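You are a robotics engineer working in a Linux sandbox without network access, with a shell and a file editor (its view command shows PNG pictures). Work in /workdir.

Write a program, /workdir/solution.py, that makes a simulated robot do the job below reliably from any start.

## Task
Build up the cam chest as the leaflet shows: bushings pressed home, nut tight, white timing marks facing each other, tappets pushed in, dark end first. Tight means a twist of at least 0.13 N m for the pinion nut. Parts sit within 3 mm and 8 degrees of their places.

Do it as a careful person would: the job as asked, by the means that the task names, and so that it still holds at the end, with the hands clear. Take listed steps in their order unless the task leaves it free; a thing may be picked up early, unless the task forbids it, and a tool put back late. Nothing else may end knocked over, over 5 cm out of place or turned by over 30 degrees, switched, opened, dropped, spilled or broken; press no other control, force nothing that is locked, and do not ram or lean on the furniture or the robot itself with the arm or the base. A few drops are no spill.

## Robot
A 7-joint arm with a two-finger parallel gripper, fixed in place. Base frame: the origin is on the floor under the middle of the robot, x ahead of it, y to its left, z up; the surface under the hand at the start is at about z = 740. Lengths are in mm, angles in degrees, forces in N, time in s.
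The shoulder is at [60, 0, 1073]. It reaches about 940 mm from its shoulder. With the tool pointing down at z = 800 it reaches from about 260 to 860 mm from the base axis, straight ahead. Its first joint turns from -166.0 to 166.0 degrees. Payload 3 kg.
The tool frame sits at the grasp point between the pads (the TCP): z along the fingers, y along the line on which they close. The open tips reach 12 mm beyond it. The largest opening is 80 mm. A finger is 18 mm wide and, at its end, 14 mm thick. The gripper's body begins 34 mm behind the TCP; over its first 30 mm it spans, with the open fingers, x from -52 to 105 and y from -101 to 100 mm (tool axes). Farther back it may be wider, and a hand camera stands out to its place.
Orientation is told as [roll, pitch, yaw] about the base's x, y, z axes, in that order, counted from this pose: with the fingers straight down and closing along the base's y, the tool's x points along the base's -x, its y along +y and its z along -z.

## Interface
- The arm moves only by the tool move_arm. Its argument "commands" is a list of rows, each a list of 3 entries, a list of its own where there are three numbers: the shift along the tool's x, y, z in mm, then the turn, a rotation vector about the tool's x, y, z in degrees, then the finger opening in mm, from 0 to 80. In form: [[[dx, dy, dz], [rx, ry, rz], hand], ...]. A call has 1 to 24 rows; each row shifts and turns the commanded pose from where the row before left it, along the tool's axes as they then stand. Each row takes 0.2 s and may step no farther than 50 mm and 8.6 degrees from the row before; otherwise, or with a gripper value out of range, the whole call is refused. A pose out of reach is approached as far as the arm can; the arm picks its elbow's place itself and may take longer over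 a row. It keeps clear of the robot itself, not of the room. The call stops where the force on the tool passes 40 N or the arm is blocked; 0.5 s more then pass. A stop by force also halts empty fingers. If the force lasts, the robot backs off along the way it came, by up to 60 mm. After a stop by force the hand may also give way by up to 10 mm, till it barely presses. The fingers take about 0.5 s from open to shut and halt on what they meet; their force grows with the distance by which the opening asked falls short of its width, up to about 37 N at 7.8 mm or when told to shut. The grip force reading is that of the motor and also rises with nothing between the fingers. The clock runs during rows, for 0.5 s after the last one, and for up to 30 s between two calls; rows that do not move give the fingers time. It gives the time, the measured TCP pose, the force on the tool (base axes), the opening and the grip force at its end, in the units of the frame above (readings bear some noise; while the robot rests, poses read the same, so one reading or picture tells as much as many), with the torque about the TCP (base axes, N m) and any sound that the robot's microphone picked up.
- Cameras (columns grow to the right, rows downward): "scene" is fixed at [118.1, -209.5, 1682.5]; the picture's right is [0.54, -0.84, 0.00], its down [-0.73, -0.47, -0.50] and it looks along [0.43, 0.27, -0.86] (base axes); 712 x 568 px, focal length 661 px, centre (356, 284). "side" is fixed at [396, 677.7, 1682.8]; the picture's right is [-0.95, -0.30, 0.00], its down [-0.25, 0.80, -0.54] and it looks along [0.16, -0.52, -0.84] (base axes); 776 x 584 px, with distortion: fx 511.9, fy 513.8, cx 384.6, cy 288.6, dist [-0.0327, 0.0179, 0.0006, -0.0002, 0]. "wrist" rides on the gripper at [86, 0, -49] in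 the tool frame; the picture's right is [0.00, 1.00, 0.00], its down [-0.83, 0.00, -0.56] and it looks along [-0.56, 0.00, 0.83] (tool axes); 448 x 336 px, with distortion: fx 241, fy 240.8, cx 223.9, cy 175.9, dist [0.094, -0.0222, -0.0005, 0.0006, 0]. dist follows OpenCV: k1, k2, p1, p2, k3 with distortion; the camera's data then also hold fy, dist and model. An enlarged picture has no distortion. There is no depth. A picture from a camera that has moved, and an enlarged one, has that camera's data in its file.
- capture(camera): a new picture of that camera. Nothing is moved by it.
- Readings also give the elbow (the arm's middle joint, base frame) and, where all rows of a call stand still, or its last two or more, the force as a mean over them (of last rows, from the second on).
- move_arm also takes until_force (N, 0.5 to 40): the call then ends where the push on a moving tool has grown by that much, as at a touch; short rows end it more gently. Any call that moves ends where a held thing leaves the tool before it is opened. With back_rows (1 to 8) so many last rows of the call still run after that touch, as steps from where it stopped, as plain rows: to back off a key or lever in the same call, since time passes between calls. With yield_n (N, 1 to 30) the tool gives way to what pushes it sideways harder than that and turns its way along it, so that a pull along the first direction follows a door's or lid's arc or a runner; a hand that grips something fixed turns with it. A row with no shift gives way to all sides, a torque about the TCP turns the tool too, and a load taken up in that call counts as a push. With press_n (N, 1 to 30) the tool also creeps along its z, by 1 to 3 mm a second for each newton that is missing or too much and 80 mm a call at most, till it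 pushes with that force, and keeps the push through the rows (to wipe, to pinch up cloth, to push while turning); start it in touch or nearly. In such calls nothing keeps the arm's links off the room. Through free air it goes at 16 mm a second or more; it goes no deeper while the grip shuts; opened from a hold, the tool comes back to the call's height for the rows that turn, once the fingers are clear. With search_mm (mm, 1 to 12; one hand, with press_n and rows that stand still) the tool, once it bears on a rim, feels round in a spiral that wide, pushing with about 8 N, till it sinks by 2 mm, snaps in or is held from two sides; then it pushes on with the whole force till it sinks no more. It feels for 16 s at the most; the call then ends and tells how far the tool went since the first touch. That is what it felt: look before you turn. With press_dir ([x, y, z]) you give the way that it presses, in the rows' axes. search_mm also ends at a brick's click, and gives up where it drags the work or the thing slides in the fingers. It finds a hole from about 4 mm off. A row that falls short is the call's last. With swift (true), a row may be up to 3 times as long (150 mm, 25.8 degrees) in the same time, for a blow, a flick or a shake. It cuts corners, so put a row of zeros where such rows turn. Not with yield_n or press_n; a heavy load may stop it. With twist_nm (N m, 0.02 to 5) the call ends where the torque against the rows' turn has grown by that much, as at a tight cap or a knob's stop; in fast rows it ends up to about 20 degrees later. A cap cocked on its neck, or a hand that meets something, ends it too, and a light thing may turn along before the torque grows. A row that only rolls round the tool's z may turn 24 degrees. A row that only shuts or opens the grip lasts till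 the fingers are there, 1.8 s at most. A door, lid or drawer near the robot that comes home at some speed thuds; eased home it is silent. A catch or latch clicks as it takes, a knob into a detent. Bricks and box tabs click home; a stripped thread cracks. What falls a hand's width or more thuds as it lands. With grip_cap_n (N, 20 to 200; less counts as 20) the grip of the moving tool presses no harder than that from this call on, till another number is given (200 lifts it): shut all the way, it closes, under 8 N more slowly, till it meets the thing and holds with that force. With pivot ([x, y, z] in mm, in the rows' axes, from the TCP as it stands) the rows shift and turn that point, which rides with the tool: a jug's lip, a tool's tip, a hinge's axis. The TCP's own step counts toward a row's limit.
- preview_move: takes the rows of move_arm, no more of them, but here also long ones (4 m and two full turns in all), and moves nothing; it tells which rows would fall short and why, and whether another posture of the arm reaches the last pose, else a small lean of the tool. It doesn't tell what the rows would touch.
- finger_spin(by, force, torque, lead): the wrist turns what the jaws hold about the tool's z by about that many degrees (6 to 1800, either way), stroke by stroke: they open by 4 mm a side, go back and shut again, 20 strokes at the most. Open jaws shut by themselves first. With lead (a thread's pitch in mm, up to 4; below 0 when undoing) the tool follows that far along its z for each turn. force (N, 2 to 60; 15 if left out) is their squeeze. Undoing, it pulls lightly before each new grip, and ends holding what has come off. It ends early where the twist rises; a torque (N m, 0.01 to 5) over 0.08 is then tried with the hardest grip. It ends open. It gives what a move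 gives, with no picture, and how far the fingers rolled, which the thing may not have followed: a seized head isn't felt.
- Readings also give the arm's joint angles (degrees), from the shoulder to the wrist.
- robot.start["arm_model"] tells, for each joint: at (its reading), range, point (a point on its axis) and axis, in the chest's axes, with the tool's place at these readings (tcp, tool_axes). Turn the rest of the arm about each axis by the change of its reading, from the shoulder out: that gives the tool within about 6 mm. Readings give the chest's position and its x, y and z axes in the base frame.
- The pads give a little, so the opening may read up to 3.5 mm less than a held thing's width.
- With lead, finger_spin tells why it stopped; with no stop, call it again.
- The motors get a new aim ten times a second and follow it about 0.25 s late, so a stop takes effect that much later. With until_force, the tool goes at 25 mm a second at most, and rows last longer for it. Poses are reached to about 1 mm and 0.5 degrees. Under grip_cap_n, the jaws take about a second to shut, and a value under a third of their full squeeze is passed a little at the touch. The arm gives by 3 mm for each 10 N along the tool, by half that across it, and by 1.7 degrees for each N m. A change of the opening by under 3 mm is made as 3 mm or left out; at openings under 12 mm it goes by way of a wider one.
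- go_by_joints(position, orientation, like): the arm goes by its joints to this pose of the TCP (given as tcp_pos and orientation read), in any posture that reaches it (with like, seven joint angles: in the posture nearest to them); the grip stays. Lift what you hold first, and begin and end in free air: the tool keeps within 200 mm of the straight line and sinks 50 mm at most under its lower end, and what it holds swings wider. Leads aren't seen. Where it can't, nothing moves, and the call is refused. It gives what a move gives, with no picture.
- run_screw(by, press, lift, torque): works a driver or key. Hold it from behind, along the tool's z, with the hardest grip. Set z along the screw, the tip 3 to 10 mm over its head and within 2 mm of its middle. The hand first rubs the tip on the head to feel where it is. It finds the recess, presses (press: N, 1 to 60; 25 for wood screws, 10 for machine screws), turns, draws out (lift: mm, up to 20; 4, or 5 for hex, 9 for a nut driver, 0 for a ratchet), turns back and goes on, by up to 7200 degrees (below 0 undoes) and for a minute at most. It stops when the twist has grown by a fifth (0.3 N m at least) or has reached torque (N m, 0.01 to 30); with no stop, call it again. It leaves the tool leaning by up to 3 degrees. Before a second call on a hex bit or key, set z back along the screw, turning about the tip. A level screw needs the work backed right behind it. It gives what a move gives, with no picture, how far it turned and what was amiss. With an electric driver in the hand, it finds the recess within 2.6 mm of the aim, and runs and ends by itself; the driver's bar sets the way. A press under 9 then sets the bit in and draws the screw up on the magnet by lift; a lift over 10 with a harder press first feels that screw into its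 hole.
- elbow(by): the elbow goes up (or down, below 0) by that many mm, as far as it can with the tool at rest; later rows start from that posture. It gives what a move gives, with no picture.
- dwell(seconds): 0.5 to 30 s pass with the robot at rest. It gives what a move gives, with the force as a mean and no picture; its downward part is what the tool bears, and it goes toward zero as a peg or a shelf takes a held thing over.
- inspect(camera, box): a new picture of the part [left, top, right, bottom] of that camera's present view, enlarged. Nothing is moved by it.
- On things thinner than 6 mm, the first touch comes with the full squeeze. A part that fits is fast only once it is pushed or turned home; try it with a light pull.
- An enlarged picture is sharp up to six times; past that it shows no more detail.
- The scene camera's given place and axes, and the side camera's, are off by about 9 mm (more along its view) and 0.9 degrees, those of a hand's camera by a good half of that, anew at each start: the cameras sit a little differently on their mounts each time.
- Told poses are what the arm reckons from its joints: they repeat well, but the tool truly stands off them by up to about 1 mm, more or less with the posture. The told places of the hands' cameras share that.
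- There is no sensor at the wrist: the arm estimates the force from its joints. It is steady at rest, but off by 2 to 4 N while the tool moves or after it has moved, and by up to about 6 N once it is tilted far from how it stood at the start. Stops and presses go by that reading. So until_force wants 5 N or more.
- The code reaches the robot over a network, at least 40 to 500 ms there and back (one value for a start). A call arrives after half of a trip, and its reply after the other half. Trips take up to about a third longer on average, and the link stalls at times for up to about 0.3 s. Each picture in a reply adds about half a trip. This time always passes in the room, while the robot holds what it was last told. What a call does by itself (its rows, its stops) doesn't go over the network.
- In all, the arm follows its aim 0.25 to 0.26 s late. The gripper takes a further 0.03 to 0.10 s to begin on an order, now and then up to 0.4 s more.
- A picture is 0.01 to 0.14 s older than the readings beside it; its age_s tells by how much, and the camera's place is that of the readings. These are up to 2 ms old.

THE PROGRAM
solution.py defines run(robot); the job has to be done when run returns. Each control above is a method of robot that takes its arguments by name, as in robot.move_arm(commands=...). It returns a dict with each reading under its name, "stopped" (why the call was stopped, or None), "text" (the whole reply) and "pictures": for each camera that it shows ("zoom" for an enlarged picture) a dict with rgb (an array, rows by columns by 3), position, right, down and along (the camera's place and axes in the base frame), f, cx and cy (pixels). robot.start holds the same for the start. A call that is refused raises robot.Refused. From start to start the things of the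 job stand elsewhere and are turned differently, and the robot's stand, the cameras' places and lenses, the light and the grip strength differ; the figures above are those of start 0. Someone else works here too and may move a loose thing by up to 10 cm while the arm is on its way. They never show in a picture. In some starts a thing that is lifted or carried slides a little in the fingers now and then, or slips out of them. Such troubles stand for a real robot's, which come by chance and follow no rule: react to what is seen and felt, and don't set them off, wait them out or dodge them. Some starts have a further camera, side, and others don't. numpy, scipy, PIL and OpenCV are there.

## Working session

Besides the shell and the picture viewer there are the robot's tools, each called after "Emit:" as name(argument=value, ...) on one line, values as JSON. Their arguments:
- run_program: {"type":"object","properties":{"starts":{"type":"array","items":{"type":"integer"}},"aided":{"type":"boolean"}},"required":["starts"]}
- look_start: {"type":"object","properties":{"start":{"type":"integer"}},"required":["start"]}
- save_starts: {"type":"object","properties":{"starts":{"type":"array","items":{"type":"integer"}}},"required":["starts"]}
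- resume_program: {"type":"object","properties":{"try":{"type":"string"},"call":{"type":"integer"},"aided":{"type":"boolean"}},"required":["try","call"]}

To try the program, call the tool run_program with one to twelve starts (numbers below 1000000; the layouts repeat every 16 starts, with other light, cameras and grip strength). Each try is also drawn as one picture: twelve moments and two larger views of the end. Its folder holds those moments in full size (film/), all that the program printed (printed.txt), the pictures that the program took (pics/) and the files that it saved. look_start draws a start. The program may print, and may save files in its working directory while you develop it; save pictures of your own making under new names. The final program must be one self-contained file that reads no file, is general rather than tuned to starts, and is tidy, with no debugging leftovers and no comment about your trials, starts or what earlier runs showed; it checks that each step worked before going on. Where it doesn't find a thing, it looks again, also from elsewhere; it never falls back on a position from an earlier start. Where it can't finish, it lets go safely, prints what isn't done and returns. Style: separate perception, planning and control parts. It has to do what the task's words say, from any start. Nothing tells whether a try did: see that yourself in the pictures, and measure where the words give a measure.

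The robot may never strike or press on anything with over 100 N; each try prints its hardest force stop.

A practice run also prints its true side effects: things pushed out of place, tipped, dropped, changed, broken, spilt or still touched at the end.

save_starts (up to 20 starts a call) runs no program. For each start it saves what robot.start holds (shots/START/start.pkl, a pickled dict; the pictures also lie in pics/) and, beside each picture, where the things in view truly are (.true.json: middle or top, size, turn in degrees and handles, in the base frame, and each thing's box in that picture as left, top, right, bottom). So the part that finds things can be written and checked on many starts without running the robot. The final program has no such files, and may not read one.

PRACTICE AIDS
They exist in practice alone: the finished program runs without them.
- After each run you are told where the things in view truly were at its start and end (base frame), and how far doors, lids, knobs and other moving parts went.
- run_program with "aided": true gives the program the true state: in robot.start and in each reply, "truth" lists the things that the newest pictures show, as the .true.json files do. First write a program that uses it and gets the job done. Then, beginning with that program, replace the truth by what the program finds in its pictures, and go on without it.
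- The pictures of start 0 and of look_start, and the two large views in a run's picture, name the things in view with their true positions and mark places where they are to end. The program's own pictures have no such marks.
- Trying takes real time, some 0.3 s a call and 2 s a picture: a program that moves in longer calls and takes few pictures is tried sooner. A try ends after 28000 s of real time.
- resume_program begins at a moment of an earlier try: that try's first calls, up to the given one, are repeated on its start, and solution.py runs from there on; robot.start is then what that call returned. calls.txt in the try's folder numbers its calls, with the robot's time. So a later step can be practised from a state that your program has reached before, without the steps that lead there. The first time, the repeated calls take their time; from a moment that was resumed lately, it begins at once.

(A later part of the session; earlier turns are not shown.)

Emit:
run_program(starts=[2036,2037,2038,2039,2040,2041,2042,2043,2044,2045,2046,2047])

```text
start 2036: the program ran to its end; ended at 1060 s after 600 calls; force stops 0; side effects: none; picture: runs/036_start2036/film.png
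truly, at the start (base frame, mm): red cam gear middle [750.0, -370.0, 776.0], turned 60.0 degrees; yellow cam gear middle [458.0, -145.0, 776.0], turned 137.0 degrees; green cam gear middle [821.0, -248.0, 776.0], turned 127.0 degrees; blue cam gear middle [417.0, -238.0, 776.0], turned -110.0 degrees; oil pump worm middle [225.0, -363.0, 755.0], turned 107.0 degrees; pinion gear middle [95.0, -506.0, 745.0], turned 32.0 degrees; tappet middle [197.0, -556.0, 768.0], turned -132.0 degrees; brass shim middle [269.0, -602.0, 757.0], turned -135.0 degrees; tappet middle [166.0, -590.0, 768.0], turned -132.0 degrees; brass shim middle [236.0, -635.0, 757.0], turned -135.0 degrees; tappet middle [135.0, -624.0, 768.0], turned -132.0 degrees; brass shim middle [204.0, -668.0, 757.0], turned -135.0 degrees; tappet middle [104.0, -658.0, 768.0], turned -132.0 degrees; brass shim middle [171.0, -700.0, 757.0], turned -135.0 degrees; bronze bushing middle [507.0, -79.0, 750.0], turned 24.0 degrees; bronze bushing middle [652.0, -70.0, 750.0], turned 10.0 degrees
truly, at the end (base frame, mm): red cam gear middle [460.0, -391.0, 807.0], turned -135.0 degrees; yellow cam gear middle [409.0, -412.0, 807.0], turned -135.0 degrees; green cam gear middle [369.0, -451.0, 807.0], turned -136.0 degrees; blue cam gear middle [348.0, -503.0, 807.0], turned -133.0 degrees; oil pump worm middle [432.0, -446.0, 795.0], turned -118.0 degrees; pinion gear middle [433.0, -446.0, 816.0], turned -135.0 degrees; tappet middle [443.0, -350.0, 797.0], turned -157.0 degrees; brass shim middle [460.0, -391.0, 823.0], turned -144.0 degrees; tappet middle [392.0, -371.0, 797.0], turned -157.0 degrees; brass shim middle [409.0, -412.0, 823.0], turned -60.0 degrees; tappet middle [329.0, -434.0, 797.0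], turned -113.0 degrees; brass shim middle [369.0, -451.0, 823.0], turned -46.0 degrees; tappet middle [308.0, -486.0, 797.0], turned -112.0 degrees; brass shim middle [348.0, -503.0, 823.0], turned -26.0 degrees; bronze bushing middle [460.0, -390.0, 778.0], turned 86.0 degrees; bronze bushing middle [409.0, -412.0, 778.0], turned 79.0 degrees
yellow shim: the arm was stopped: stopped in row 2: the held thing left the tool; the commanded pose is now the measured one
The cam chest is built up.

start 2037: the program ran to its end; ended at 1205 s after 591 calls; force stops 0; side effects: none; picture: runs/036_start2037/film.png
truly, at the start (base frame, mm): red cam gear middle [745.0, 143.0, 776.0], turned -107.0 degrees; yellow cam gear middle [570.0, 341.0, 776.0], turned -158.0 degrees; green cam gear middle [473.0, -27.0, 776.0], turned 81.0 degrees; blue cam gear middle [481.0, -182.0, 776.0], turned 76.0 degrees; oil pump worm middle [459.0, -400.0, 755.0], turned 122.0 degrees; pinion gear middle [680.0, -439.0, 753.0], turned 141.0 degrees; tappet middle [535.0, -336.0, 768.0], turned -90.0 degrees; brass shim middle [616.0, -336.0, 757.0], turned -90.0 degrees; tappet middle [535.0, -382.0, 768.0], turned -90.0 degrees; brass shim middle [616.0, -382.0, 757.0], turned -90.0 degrees; tappet middle [535.0, -428.0, 768.0], turned -90.0 degrees; brass shim middle [616.0, -428.0, 757.0], turned -90.0 degrees; tappet middle [535.0, -474.0, 768.0], turned -90.0 degrees; brass shim middle [616.0, -474.0, 757.0], turned -90.0 degrees; bronze bushing middle [700.0, 54.0, 750.0], turned 33.0 degrees; bronze bushing middle [673.0, 227.0, 758.0], turned -22.0 degrees
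truly, at the end (base frame, mm): red cam gear middle [602.0, -51.0, 807.0], turned -90.0 degrees; yellow cam gear middle [580.0, -102.0, 807.0], turned -90.0 degrees; green cam gear middle [580.0, -158.0, 807.0], turned -91.0 degrees; blue cam gear middle [602.0, -209.0, 807.0], turned -91.0 degrees; oil pump worm middle [621.0, -110.0, 795.0], turned -98.0 degrees; pinion gear middle [621.0, -110.0, 816.0], turned -90.0 degrees; tappet middle [561.0, -34.0, 797.0], turned -112.0 degrees; brass shim middle [602.0, -51.0, 823.0], turned -100.0 degrees; tappet middle [540.0, -86.0, 797.0], turned -113.0 degrees; brass shim middle [580.0, -102.0, 823.0], turned 130.0 degrees; tappet middle [540.0, -174.0, 797.0], turned -68.0 degrees; brass shim middle [581.0, -158.0, 823.0], turned -1.0 degrees; tappet middle [561.0, -226.0, 797.0], turned -67.0 degrees; brass shim middle [602.0, -210.0, 823.0], turned 19.0 degrees; bronze bushing middle [580.0, -102.0, 778.0], turned -177.0 degrees; bronze bushing middle [580.0, -158.0, 778.0], turned 168.0 degrees
blue bushing: the bushing isn't where it was
The cam chest is built up.

start 2038: the program ran to its end; ended at 1085 s after 618 calls; force stops 0; side effects: none; picture: runs/036_start2038/film.png
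truly, at the start (base frame, mm): red cam gear middle [517.0, -409.0, 772.0], turned -73.0 degrees; yellow cam gear middle [465.0, -209.0, 763.0], turned 73.0 degrees; green cam gear middle [261.0, -298.0, 776.0], turned 148.0 degrees; blue cam gear middle [223.0, -431.0, 776.0], turned 88.0 degrees; oil pump worm middle [283.0, -842.0, 755.0], turned -133.0 degrees; pinion gear middle [77.0, -419.0, 745.0], turned -140.0 degrees; tappet middle [176.0, -581.0, 768.0], turned -135.0 degrees; brass shim middle [233.0, -638.0, 757.0], turned -135.0 degrees; tappet middle [144.0, -613.0, 768.0], turned -135.0 degrees; brass shim middle [201.0, -670.0, 757.0], turned -135.0 degrees; tappet middle [111.0, -646.0, 768.0], turned -135.0 degrees; brass shim middle [168.0, -703.0, 757.0], turned -135.0 degrees; tappet middle [78.0, -678.0, 768.0], turned -135.0 degrees; brass shim middle [136.0, -735.0, 757.0], turned -135.0 degrees; bronze bushing middle [615.0, -86.0, 750.0], turned -38.0 degrees; bronze bushing middle [667.0, -365.0, 750.0], turned -22.0 degrees
truly, at the end (base frame, mm): red cam gear middle [425.0, -426.0, 807.0], turned -134.0 degrees; yellow cam gear middle [373.0, -447.0, 807.0], turned -135.0 degrees; green cam gear middle [334.0, -487.0, 807.0], turned -135.0 degrees; blue cam gear middle [313.0, -538.0, 807.0], turned -135.0 degrees; oil pump worm middle [397.0, -481.0, 795.0], turned -115.0 degrees; pinion gear middle [397.0, -482.0, 816.0], turned -135.0 degrees; tappet middle [408.0, -385.0, 797.0], turned -157.0 degrees; brass shim middle [425.0, -426.0, 823.0], turned -145.0 degrees; tappet middle [357.0, -407.0, 797.0], turned -158.0 degrees; brass shim middle [373.0, -447.0, 823.0], turned 85.0 degrees; tappet middle [294.0, -469.0, 797.0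], turned -112.0 degrees; brass shim middle [334.0, -487.0, 823.0], turned -45.0 degrees; tappet middle [272.0, -521.0, 797.0], turned -113.0 degrees; brass shim middle [313.0, -538.0, 823.0], turned -25.0 degrees; bronze bushing middle [373.0, -447.0, 778.0], turned 27.0 degrees; bronze bushing middle [334.0, -486.0, 778.0], turned -111.0 degrees
worm: the arm was stopped: stopped in row 2: the held thing left the tool; the commanded pose is now the measured one
The cam chest is built up.

start 2039: the program ran to its end; ended at 969 s after 593 calls; force stops 0; side effects: none; picture: runs/036_start2039/film.png
truly, at the start (base frame, mm): red cam gear middle [478.0, 112.0, 776.0], turned -174.0 degrees; yellow cam gear middle [349.0, 163.0, 776.0], turned -79.0 degrees; green cam gear middle [616.0, 241.0, 781.0], turned -39.0 degrees; blue cam gear middle [788.0, 432.0, 776.0], turned -32.0 degrees; oil pump worm middle [814.0, -139.0, 755.0], turned 110.0 degrees; pinion gear middle [721.0, -30.0, 745.0], turned -173.0 degrees; tappet middle [460.0, -40.0, 768.0], turned -123.0 degrees; brass shim middle [573.0, -146.0, 757.0], turned -94.0 degrees; tappet middle [435.0, -79.0, 768.0], turned -123.0 degrees; brass shim middle [570.0, -192.0, 757.0], turned -94.0 degrees; tappet middle [411.0, -118.0, 768.0], turned -123.0 degrees; brass shim middle [566.0, -238.0, 757.0], turned -94.0 degrees; tappet middle [386.0, -157.0, 768.0], turned -123.0 degrees; brass shim middle [562.0, -283.0, 757.0], turned -94.0 degrees; bronze bushing middle [453.0, 527.0, 750.0], turned 85.0 degrees; bronze bushing middle [531.0, 433.0, 758.0], turned -159.0 degrees
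truly, at the end (base frame, mm): red cam gear middle [602.0, 149.0, 807.0], turned -90.0 degrees; yellow cam gear middle [580.0, 98.0, 807.0], turned -90.0 degrees; green cam gear middle [580.0, 42.0, 807.0], turned -89.0 degrees; blue cam gear middle [602.0, -9.0, 807.0], turned -91.0 degrees; oil pump worm middle [621.0, 90.0, 795.0], turned 150.0 degrees; pinion gear middle [621.0, 90.0, 816.0], turned -90.0 degrees; tappet middle [561.0, -26.0, 797.0], turned -68.0 degrees; brass shim middle [602.0, 149.0, 823.0], turned -100.0 degrees; tappet middle [540.0, 25.0, 797.0], turned -67.0 degrees; brass shim middle [580.0, 98.0, 823.0], turned 39.0 degrees; tappet middle [540.0, 114.0, 797.0], turned -113.0 degrees; brass shim middle [580.0, 42.0, 823.0], turned 0.0 degrees; tappet middle [561.0, 166.0, 797.0], turned -113.0 degrees; brass shim middle [601.0, -9.0, 823.0], turned 19.0 degrees; bronze bushing middle [580.0, 42.0, 778.0], turned 95.0 degrees; bronze bushing middle [580.0, 98.0, 778.0], turned -62.0 degrees
The cam chest is built up.

start 2040: the program ran to its end; ended at 1258 s after 739 calls; force stops 0; side effects: none; picture: runs/036_start2040/film.png
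truly, at the start (base frame, mm): red cam gear middle [620.0, 175.0, 781.0], turned -50.0 degrees; yellow cam gear middle [712.0, 228.0, 776.0], turned -166.0 degrees; green cam gear middle [409.0, 213.0, 776.0], turned 146.0 degrees; blue cam gear middle [367.0, 84.0, 776.0], turned 47.0 degrees; oil pump worm middle [410.0, -293.0, 755.0], turned -163.0 degrees; pinion gear middle [728.0, -273.0, 745.0], turned 54.0 degrees; tappet middle [535.0, -236.0, 768.0], turned -90.0 degrees; brass shim middle [608.0, -218.0, 757.0], turned -90.0 degrees; tappet middle [535.0, -282.0, 768.0], turned -90.0 degrees; brass shim middle [608.0, -264.0, 757.0], turned -90.0 degrees; tappet middle [535.0, -328.0, 768.0], turned -90.0 degrees; brass shim middle [608.0, -310.0, 757.0], turned -90.0 degrees; tappet middle [535.0, -374.0, 768.0], turned -90.0 degrees; brass shim middle [609.0, -356.0, 757.0], turned -90.0 degrees; bronze bushing middle [519.0, 437.0, 750.0], turned 84.0 degrees; bronze bushing middle [800.0, 297.0, 750.0], turned -83.0 degrees
truly, at the end (base frame, mm): red cam gear middle [602.0, 49.0, 807.0], turned -88.0 degrees; yellow cam gear middle [580.0, -2.0, 807.0], turned -90.0 degrees; green cam gear middle [580.0, -58.0, 807.0], turned -92.0 degrees; blue cam gear middle [602.0, -109.0, 807.0], turned -90.0 degrees; oil pump worm middle [621.0, -9.0, 795.0], turned -24.0 degrees; pinion gear middle [621.0, -10.0, 816.0], turned -90.0 degrees; tappet middle [561.0, 66.0, 797.0], turned -112.0 degrees; brass shim middle [602.0, 49.0, 823.0], turned -79.0 degrees; tappet middle [540.0, 14.0, 797.0], turned -113.0 degrees; brass shim middle [580.0, -3.0, 823.0], turned 130.0 degrees; tappet middle [540.0, -75.0, 797.0], turned -67.0 degrees; brass shim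 middle [580.0, -58.0, 823.0], turned -1.0 degrees; tappet middle [561.0, -126.0, 797.0], turned -67.0 degrees; brass shim middle [602.0, -109.0, 823.0], turned 19.0 degrees; bronze bushing middle [580.0, -2.0, 778.0], turned 158.0 degrees; bronze bushing middle [601.0, -109.0, 778.0], turned -123.0 degrees
blue bushing: the arm was stopped: the held thing left the tool; the commanded pose is now the measured one
pinion: the arm was stopped: stopped in row 2: the held thing left the tool; the commanded pose is now the measured one
The cam chest is built up.

start 2041: the program ran to its end; ended at 1091 s after 600 calls; force stops 0; side effects: none; picture: runs/036_start2041/film.png
truly, at the start (base frame, mm): red cam gear middle [655.0, 32.0, 772.0], turned 151.0 degrees; yellow cam gear middle [477.0, 64.0, 763.0], turned 97.0 degrees; green cam gear middle [734.0, 142.0, 776.0], turned 139.0 degrees; blue cam gear middle [404.0, 94.0, 776.0], turned 103.0 degrees; oil pump worm middle [429.0, -243.0, 755.0], turned -17.0 degrees; pinion gear middle [698.0, -311.0, 753.0], turned 148.0 degrees; tappet middle [543.0, -311.0, 768.0], turned -91.0 degrees; brass shim middle [616.0, -336.0, 757.0], turned -90.0 degrees; tappet middle [542.0, -357.0, 768.0], turned -91.0 degrees; brass shim middle [616.0, -382.0, 757.0], turned -90.0 degrees; tappet middle [540.0, -403.0, 768.0], turned -91.0 degrees; brass shim middle [616.0, -428.0, 757.0], turned -90.0 degrees; tappet middle [539.0, -449.0, 768.0], turned -91.0 degrees; brass shim middle [616.0, -474.0, 757.0], turned -90.0 degrees; bronze bushing middle [568.0, 293.0, 750.0], turned -9.0 degrees; bronze bushing middle [697.0, 244.0, 758.0], turned 75.0 degrees
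truly, at the end (base frame, mm): red cam gear middle [601.0, -51.0, 807.0], turned -91.0 degrees; yellow cam gear middle [580.0, -102.0, 807.0], turned -89.0 degrees; green cam gear middle [580.0, -158.0, 807.0], turned -91.0 degrees; blue cam gear middle [602.0, -209.0, 807.0], turned -91.0 degrees; oil pump worm middle [621.0, -109.0, 795.0], turned 123.0 degrees; pinion gear middle [621.0, -110.0, 816.0], turned -90.0 degrees; tappet middle [540.0, -174.0, 797.0], turned -68.0 degrees; brass shim middle [602.0, -51.0, 823.0], turned -100.0 degrees; tappet middle [561.0, -34.0, 797.0], turned -112.0 degrees; brass shim middle [580.0, -103.0, 823.0], turned 130.0 degrees; tappet middle [540.0, -85.0, 797.0], turned -113.0 degrees; brass shim middle [581.0, -158.0, 823.0], turned 0.0 degrees; tappet middle [561.0, -226.0, 797.0], turned -67.0 degrees; brass shim middle [602.0, -209.0, 823.0], turned 20.0 degrees; bronze bushing middle [601.0, -51.0, 778.0], turned 31.0 degrees; bronze bushing middle [580.0, -158.0, 778.0], turned -73.0 degrees
The cam chest is built up.

start 2042: the program ran to its end; ended at 906 s after 545 calls; force stops 0; side effects: none; picture: runs/036_start2042/film.png
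truly, at the start (base frame, mm): red cam gear middle [476.0, 79.0, 776.0], turned 164.0 degrees; yellow cam gear middle [693.0, 139.0, 763.0], turned 121.0 degrees; green cam gear middle [350.0, 120.0, 776.0], turned 98.0 degrees; blue cam gear middle [594.0, 440.0, 776.0], turned 40.0 degrees; oil pump worm middle [398.0, -354.0, 755.0], turned 123.0 degrees; pinion gear middle [787.0, -314.0, 745.0], turned 80.0 degrees; tappet middle [452.0, -129.0, 768.0], turned -78.0 degrees; brass shim middle [595.0, -234.0, 757.0], turned -103.0 degrees; tappet middle [462.0, -174.0, 768.0], turned -78.0 degrees; brass shim middle [585.0, -278.0, 757.0], turned -103.0 degrees; tappet middle [472.0, -219.0, 768.0], turned -78.0 degrees; brass shim middle [575.0, -323.0, 757.0], turned -103.0 degrees; tappet middle [481.0, -264.0, 768.0], turned -78.0 degrees; brass shim middle [564.0, -368.0, 757.0], turned -103.0 degrees; bronze bushing middle [697.0, 241.0, 750.0], turned 126.0 degrees; bronze bushing middle [465.0, 272.0, 750.0], turned 19.0 degrees
truly, at the end (base frame, mm): red cam gear middle [602.0, 49.0, 807.0], turned -89.0 degrees; yellow cam gear middle [580.0, -2.0, 807.0], turned -88.0 degrees; green cam gear middle [580.0, -58.0, 807.0], turned -90.0 degrees; blue cam gear middle [602.0, -109.0, 807.0], turned -91.0 degrees; oil pump worm middle [621.0, -9.0, 795.0], turned -156.0 degrees; pinion gear middle [621.0, -9.0, 816.0], turned -90.0 degrees; tappet middle [561.0, 66.0, 797.0], turned -113.0 degrees; brass shim middle [601.0, 49.0, 823.0], turned -80.0 degrees; tappet middle [540.0, 14.0, 797.0], turned -113.0 degrees; brass shim middle [580.0, -2.0, 823.0], turned 131.0 degrees; tappet middle [540.0, -75.0, 797.0], turned -68.0 degrees; brass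 shim middle [580.0, -57.0, 823.0], turned 0.0 degrees; tappet middle [561.0, -126.0, 797.0], turned -68.0 degrees; brass shim middle [601.0, -109.0, 823.0], turned 19.0 degrees; bronze bushing middle [580.0, -2.0, 778.0], turned -22.0 degrees; bronze bushing middle [601.0, 49.0, 778.0], turned 150.0 degrees
The cam chest is built up.

start 2043: the program ran to its end; ended at 1105 s after 680 calls; force stops 0; side effects: none; picture: runs/036_start2043/film.png
truly, at the start (base frame, mm): red cam gear middle [544.0, 194.0, 774.0], turned 166.0 degrees; yellow cam gear middle [487.0, 322.0, 776.0], turned 81.0 degrees; green cam gear middle [359.0, 60.0, 776.0], turned -67.0 degrees; blue cam gear middle [460.0, -49.0, 776.0], turned -150.0 degrees; oil pump worm middle [710.0, -131.0, 753.0], turned -25.0 degrees; pinion gear middle [828.0, -355.0, 745.0], turned -84.0 degrees; tappet middle [416.0, -198.0, 768.0], turned -77.0 degrees; brass shim middle [607.0, -161.0, 757.0], turned -106.0 degrees; tappet middle [427.0, -243.0, 768.0], turned -77.0 degrees; brass shim middle [594.0, -205.0, 757.0], turned -106.0 degrees; tappet middle [437.0, -288.0, 768.0], turned -77.0 degrees; brass shim middle [582.0, -249.0, 757.0], turned -106.0 degrees; tappet middle [448.0, -333.0, 768.0], turned -77.0 degrees; brass shim middle [569.0, -294.0, 757.0], turned -106.0 degrees; bronze bushing middle [536.0, 495.0, 750.0], turned -65.0 degrees; bronze bushing middle [856.0, 213.0, 750.0], turned -150.0 degrees
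truly, at the end (base frame, mm): red cam gear middle [602.0, 99.0, 807.0], turned -89.0 degrees; yellow cam gear middle [580.0, 48.0, 807.0], turned -90.0 degrees; green cam gear middle [580.0, -8.0, 807.0], turned -90.0 degrees; blue cam gear middle [602.0, -59.0, 807.0], turned -91.0 degrees; oil pump worm middle [621.0, 41.0, 795.0], turned -77.0 degrees; pinion gear middle [622.0, 40.0, 816.0], turned -90.0 degrees; tappet middle [561.0, 116.0, 797.0], turned -113.0 degrees; brass shim middle [601.0, 99.0, 823.0], turned -100.0 degrees; tappet middle [540.0, 64.0, 797.0], turned -113.0 degrees; brass shim middle [580.0, 48.0, 823.0], turned -50.0 degrees; tappet middle [539.0, -24.0, 797.0], turned -68.0 degrees; brass shim middle [581.0, -8.0, 823.0], turned 0.0 degrees; tappet middle [561.0, -76.0, 797.0], turned -67.0 degrees; brass shim middle [601.0, -59.0, 823.0], turned 18.0 degrees; bronze bushing middle [601.0, 99.0, 778.0], turned -65.0 degrees; bronze bushing middle [601.0, -59.0, 778.0], turned -124.0 degrees
worm: the worm isn't where it was
The cam chest is built up.

start 2044: the program ran to its end; ended at 1252 s after 598 calls; force stops 0; side effects: none; picture: runs/036_start2044/film.png
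truly, at the start (base frame, mm): red cam gear middle [484.0, 76.0, 776.0], turned -37.0 degrees; yellow cam gear middle [432.0, 280.0, 776.0], turned -10.0 degrees; green cam gear middle [718.0, 208.0, 776.0], turned -101.0 degrees; blue cam gear middle [454.0, -170.0, 776.0], turned 86.0 degrees; oil pump worm middle [464.0, -10.0, 755.0], turned 19.0 degrees; pinion gear middle [417.0, -351.0, 745.0], turned 4.0 degrees; tappet middle [518.0, -256.0, 768.0], turned -90.0 degrees; brass shim middle [599.0, -277.0, 757.0], turned -87.0 degrees; tappet middle [518.0, -302.0, 768.0], turned -90.0 degrees; brass shim middle [602.0, -323.0, 757.0], turned -87.0 degrees; tappet middle [518.0, -348.0, 768.0], turned -90.0 degrees; brass shim middle [604.0, -369.0, 757.0], turned -87.0 degrees; tappet middle [519.0, -394.0, 768.0], turned -90.0 degrees; brass shim middle [607.0, -415.0, 757.0], turned -87.0 degrees; bronze bushing middle [460.0, 167.0, 750.0], turned -125.0 degrees; bronze bushing middle [693.0, 120.0, 750.0], turned 10.0 degrees
truly, at the end (base frame, mm): red cam gear middle [602.0, -1.0, 807.0], turned -90.0 degrees; yellow cam gear middle [580.0, -52.0, 807.0], turned -89.0 degrees; green cam gear middle [580.0, -108.0, 807.0], turned -90.0 degrees; blue cam gear middle [602.0, -159.0, 807.0], turned -91.0 degrees; oil pump worm middle [621.0, -60.0, 795.0], turned 140.0 degrees; pinion gear middle [621.0, -60.0, 816.0], turned -90.0 degrees; tappet middle [561.0, 16.0, 797.0], turned -113.0 degrees; brass shim middle [601.0, -1.0, 823.0], turned -100.0 degrees; tappet middle [540.0, -35.0, 797.0], turned -113.0 degrees; brass shim middle [581.0, -53.0, 823.0], turned -50.0 degrees; tappet middle [540.0, -124.0, 797.0], turned -68.0 degrees; brass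 shim middle [581.0, -108.0, 823.0], turned 0.0 degrees; tappet middle [561.0, -176.0, 797.0], turned -68.0 degrees; brass shim middle [602.0, -159.0, 823.0], turned 19.0 degrees; bronze bushing middle [601.0, -1.0, 778.0], turned -30.0 degrees; bronze bushing middle [580.0, -108.0, 778.0], turned -79.0 degrees
red bushing: the arm was stopped: the held thing left the tool; the commanded pose is now the measured one
The cam chest is built up.

start 2045: the program ran to its end; ended at 1351 s after 654 calls; force stops 0; side effects: none; picture: runs/036_start2045/film.png
truly, at the start (base frame, mm): red cam gear middle [440.0, 86.0, 776.0], turned -97.0 degrees; yellow cam gear middle [772.0, 245.0, 776.0], turned -155.0 degrees; green cam gear middle [419.0, 417.0, 776.0], turned 147.0 degrees; blue cam gear middle [480.0, -66.0, 763.0], turned 138.0 degrees; oil pump worm middle [390.0, -325.0, 755.0], turned -4.0 degrees; pinion gear middle [712.0, -123.0, 745.0], turned -86.0 degrees; tappet middle [543.0, -240.0, 768.0], turned -90.0 degrees; brass shim middle [616.0, -236.0, 757.0], turned -90.0 degrees; tappet middle [543.0, -286.0, 768.0], turned -90.0 degrees; brass shim middle [616.0, -282.0, 757.0], turned -90.0 degrees; tappet middle [543.0, -332.0, 768.0], turned -90.0 degrees; brass shim middle [616.0, -328.0, 757.0], turned -90.0 degrees; tappet middle [543.0, -378.0, 768.0], turned -90.0 degrees; brass shim middle [616.0, -374.0, 757.0], turned -90.0 degrees; bronze bushing middle [416.0, 171.0, 750.0], turned 165.0 degrees; bronze bushing middle [599.0, 445.0, 750.0], turned -4.0 degrees
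truly, at the end (base frame, mm): red cam gear middle [602.0, 49.0, 807.0], turned -89.0 degrees; yellow cam gear middle [580.0, -2.0, 807.0], turned -90.0 degrees; green cam gear middle [580.0, -58.0, 807.0], turned -91.0 degrees; blue cam gear middle [602.0, -109.0, 807.0], turned -90.0 degrees; oil pump worm middle [621.0, -9.0, 795.0], turned 116.0 degrees; pinion gear middle [621.0, -10.0, 816.0], turned -91.0 degrees; tappet middle [561.0, 66.0, 797.0], turned -112.0 degrees; brass shim middle [602.0, 50.0, 823.0], turned -62.0 degrees; tappet middle [540.0, 14.0, 797.0], turned -113.0 degrees; brass shim middle [580.0, -3.0, 823.0], turned 130.0 degrees; tappet middle [540.0, -75.0, 797.0], turned -68.0 degrees; brass shim middle [580.0, -58.0, 823.0], turned 0.0 degrees; tappet middle [561.0, -126.0, 797.0], turned -67.0 degrees; brass shim middle [601.0, -109.0, 823.0], turned 19.0 degrees; bronze bushing middle [601.0, 49.0, 778.0], turned -124.0 degrees; bronze bushing middle [580.0, -58.0, 778.0], turned -70.0 degrees
nut: the arm was stopped: stopped in row 2: the held thing left the tool; the commanded pose is now the measured one
red cam gear: the arm was stopped: the held thing left the tool; the commanded pose is now the measured one
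The cam chest is built up.

start 2046: the program ran to its end; ended at 1190 s after 607 calls; force stops 0; side effects: none; picture: runs/036_start2046/film.png
truly, at the start (base frame, mm): red cam gear middle [695.0, 256.0, 763.0], turned -27.0 degrees; yellow cam gear middle [433.0, 383.0, 776.0], turned 139.0 degrees; green cam gear middle [459.0, 79.0, 776.0], turned -171.0 degrees; blue cam gear middle [466.0, -52.0, 763.0], turned 164.0 degrees; oil pump worm middle [724.0, 114.0, 755.0], turned 81.0 degrees; pinion gear middle [833.0, -219.0, 745.0], turned 125.0 degrees; tappet middle [488.0, -176.0, 768.0], turned -73.0 degrees; brass shim middle [611.0, -119.0, 757.0], turned -88.0 degrees; tappet middle [502.0, -220.0, 768.0], turned -73.0 degrees; brass shim middle [613.0, -165.0, 757.0], turned -88.0 degrees; tappet middle [515.0, -264.0, 768.0], turned -73.0 degrees; brass shim middle [614.0, -211.0, 757.0], turned -88.0 degrees; tappet middle [528.0, -308.0, 768.0], turned -73.0 degrees; brass shim middle [616.0, -257.0, 757.0], turned -88.0 degrees; bronze bushing middle [583.0, 524.0, 750.0], turned -116.0 degrees; bronze bushing middle [445.0, 147.0, 750.0], turned -64.0 degrees
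truly, at the end (base frame, mm): red cam gear middle [602.0, 149.0, 807.0], turned -89.0 degrees; yellow cam gear middle [580.0, 98.0, 807.0], turned -89.0 degrees; green cam gear middle [580.0, 42.0, 807.0], turned -90.0 degrees; blue cam gear middle [602.0, -9.0, 807.0], turned -89.0 degrees; oil pump worm middle [621.0, 91.0, 795.0], turned -129.0 degrees; pinion gear middle [621.0, 91.0, 816.0], turned -90.0 degrees; tappet middle [561.0, 166.0, 797.0], turned -112.0 degrees; brass shim middle [602.0, 149.0, 823.0], turned -79.0 degrees; tappet middle [540.0, 115.0, 797.0], turned -113.0 degrees; brass shim middle [580.0, 97.0, 823.0], turned 131.0 degrees; tappet middle [540.0, 26.0, 797.0], turned -67.0 degrees; brass shim middle [580.0, 42.0, 823.0], turned 0.0 degrees; tappet middle [561.0, -26.0, 797.0], turned -68.0 degrees; brass shim middle [602.0, -9.0, 823.0], turned 20.0 degrees; bronze bushing middle [580.0, 42.0, 778.0], turned 153.0 degrees; bronze bushing middle [601.0, 149.0, 778.0], turned 105.0 degrees
The cam chest is built up.

start 2047: the program ran to its end; ended at 1091 s after 640 calls; force stops 0; side effects: none; picture: runs/036_start2047/film.png
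truly, at the start (base frame, mm): red cam gear middle [746.0, 252.0, 776.0], turned -110.0 degrees; yellow cam gear middle [587.0, 439.0, 776.0], turned 56.0 degrees; green cam gear middle [684.0, 184.0, 763.0], turned 167.0 degrees; blue cam gear middle [458.0, 428.0, 776.0], turned -162.0 degrees; oil pump worm middle [714.0, -438.0, 753.0], turned 174.0 degrees; pinion gear middle [719.0, -346.0, 753.0], turned 34.0 degrees; tappet middle [496.0, -271.0, 768.0], turned -101.0 degrees; brass shim middle [602.0, -252.0, 757.0], turned -86.0 degrees; tappet middle [487.0, -316.0, 768.0], turned -101.0 degrees; brass shim middle [604.0, -298.0, 757.0], turned -86.0 degrees; tappet middle [478.0, -362.0, 768.0], turned -101.0 degrees; brass shim middle [607.0, -344.0, 757.0], turned -86.0 degrees; tappet middle [469.0, -407.0, 768.0], turned -101.0 degrees; brass shim middle [610.0, -390.0, 757.0], turned -86.0 degrees; bronze bushing middle [580.0, 349.0, 758.0], turned -6.0 degrees; bronze bushing middle [387.0, 134.0, 750.0], turned 111.0 degrees
truly, at the end (base frame, mm): red cam gear middle [602.0, 49.0, 807.0], turned -90.0 degrees; yellow cam gear middle [580.0, -2.0, 807.0], turned -90.0 degrees; green cam gear middle [580.0, -58.0, 807.0], turned -90.0 degrees; blue cam gear middle [602.0, -109.0, 807.0], turned -90.0 degrees; oil pump worm middle [621.0, -9.0, 795.0], turned -81.0 degrees; pinion gear middle [621.0, -10.0, 816.0], turned -90.0 degrees; tappet middle [561.0, 66.0, 797.0], turned -113.0 degrees; brass shim middle [601.0, 49.0, 823.0], turned -100.0 degrees; tappet middle [540.0, 15.0, 797.0], turned -113.0 degrees; brass shim middle [580.0, -2.0, 823.0], turned -50.0 degrees; tappet middle [540.0, -75.0, 797.0], turned -68.0 degrees; brass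 shim middle [580.0, -58.0, 823.0], turned -8.0 degrees; tappet middle [561.0, -126.0, 797.0], turned -68.0 degrees; brass shim middle [601.0, -110.0, 823.0], turned 20.0 degrees; bronze bushing middle [580.0, -58.0, 778.0], turned -142.0 degrees; bronze bushing middle [601.0, 49.0, 778.0], turned -119.0 degrees
blue bushing: the arm was stopped: stopped in row 3: the held thing left the tool; the commanded pose is now the measured one
The cam chest is built up.
```

```bash
cd /workdir && md5sum solution.py; ls runs/036_start2045 runs/036_start2045/film; for r in runs/036_start*; do echo "$(basename $r) spins: $(grep -c finger_spin $r/calls.txt)"; done; grep finger_spin runs/036_start2045/calls.txt | cut -c1-260; grep -n "open(\|pickle\|truth\|time\.sleep\|start [0-9]\|#" solution.py | grep -v "=====" | head -20
```

```text
e8c28d389ac9e65edbd610a42ce19b88  solution.py
runs/036_start2045:
calls.txt
film
film.png
pics
printed.txt
solution.py

runs/036_start2045/film:
00_0s.png
01_35s.png
02_72s.png
03_137s.png
04_192s.png
05_272s.png
06_425s.png
07_597s.png
08_848s.png
09_992s.png
10_1161s.png
11_1351s.png
036_start2036 spins: 4
036_start2037 spins: 4
036_start2038 spins: 4
036_start2039 spins: 4
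036_start2040 spins: 4
036_start2041 spins: 4
036_start2042 spins: 4
036_start2043 spins: 4
036_start2044 spins: 4
036_start2045 spins: 4
036_start2046 spins: 4
036_start2047 spins: 4
342 657.3 s finger_spin
344 717.1 s finger_spin
346 762.7 s finger_spin
348 804.9 s finger_spin
19:# Geometry
182:# Drawings: the measures of the chest and the parts, and the edges that a camera sees of them
538:# Perception
1261:# Planning
1841:# Control
2361:# The job
```

View /workdir/runs/036_start2045/film.png

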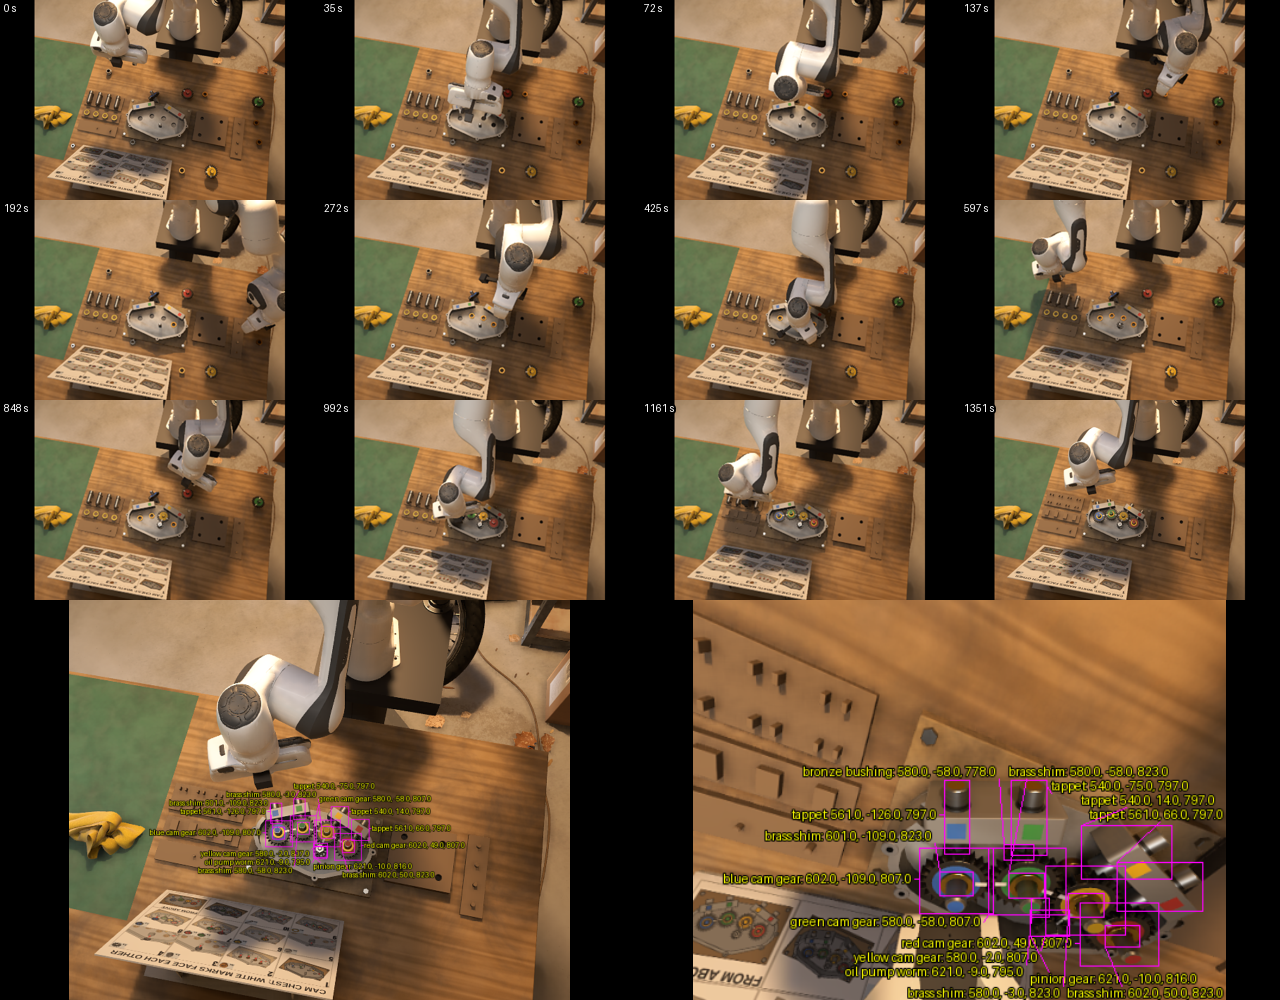

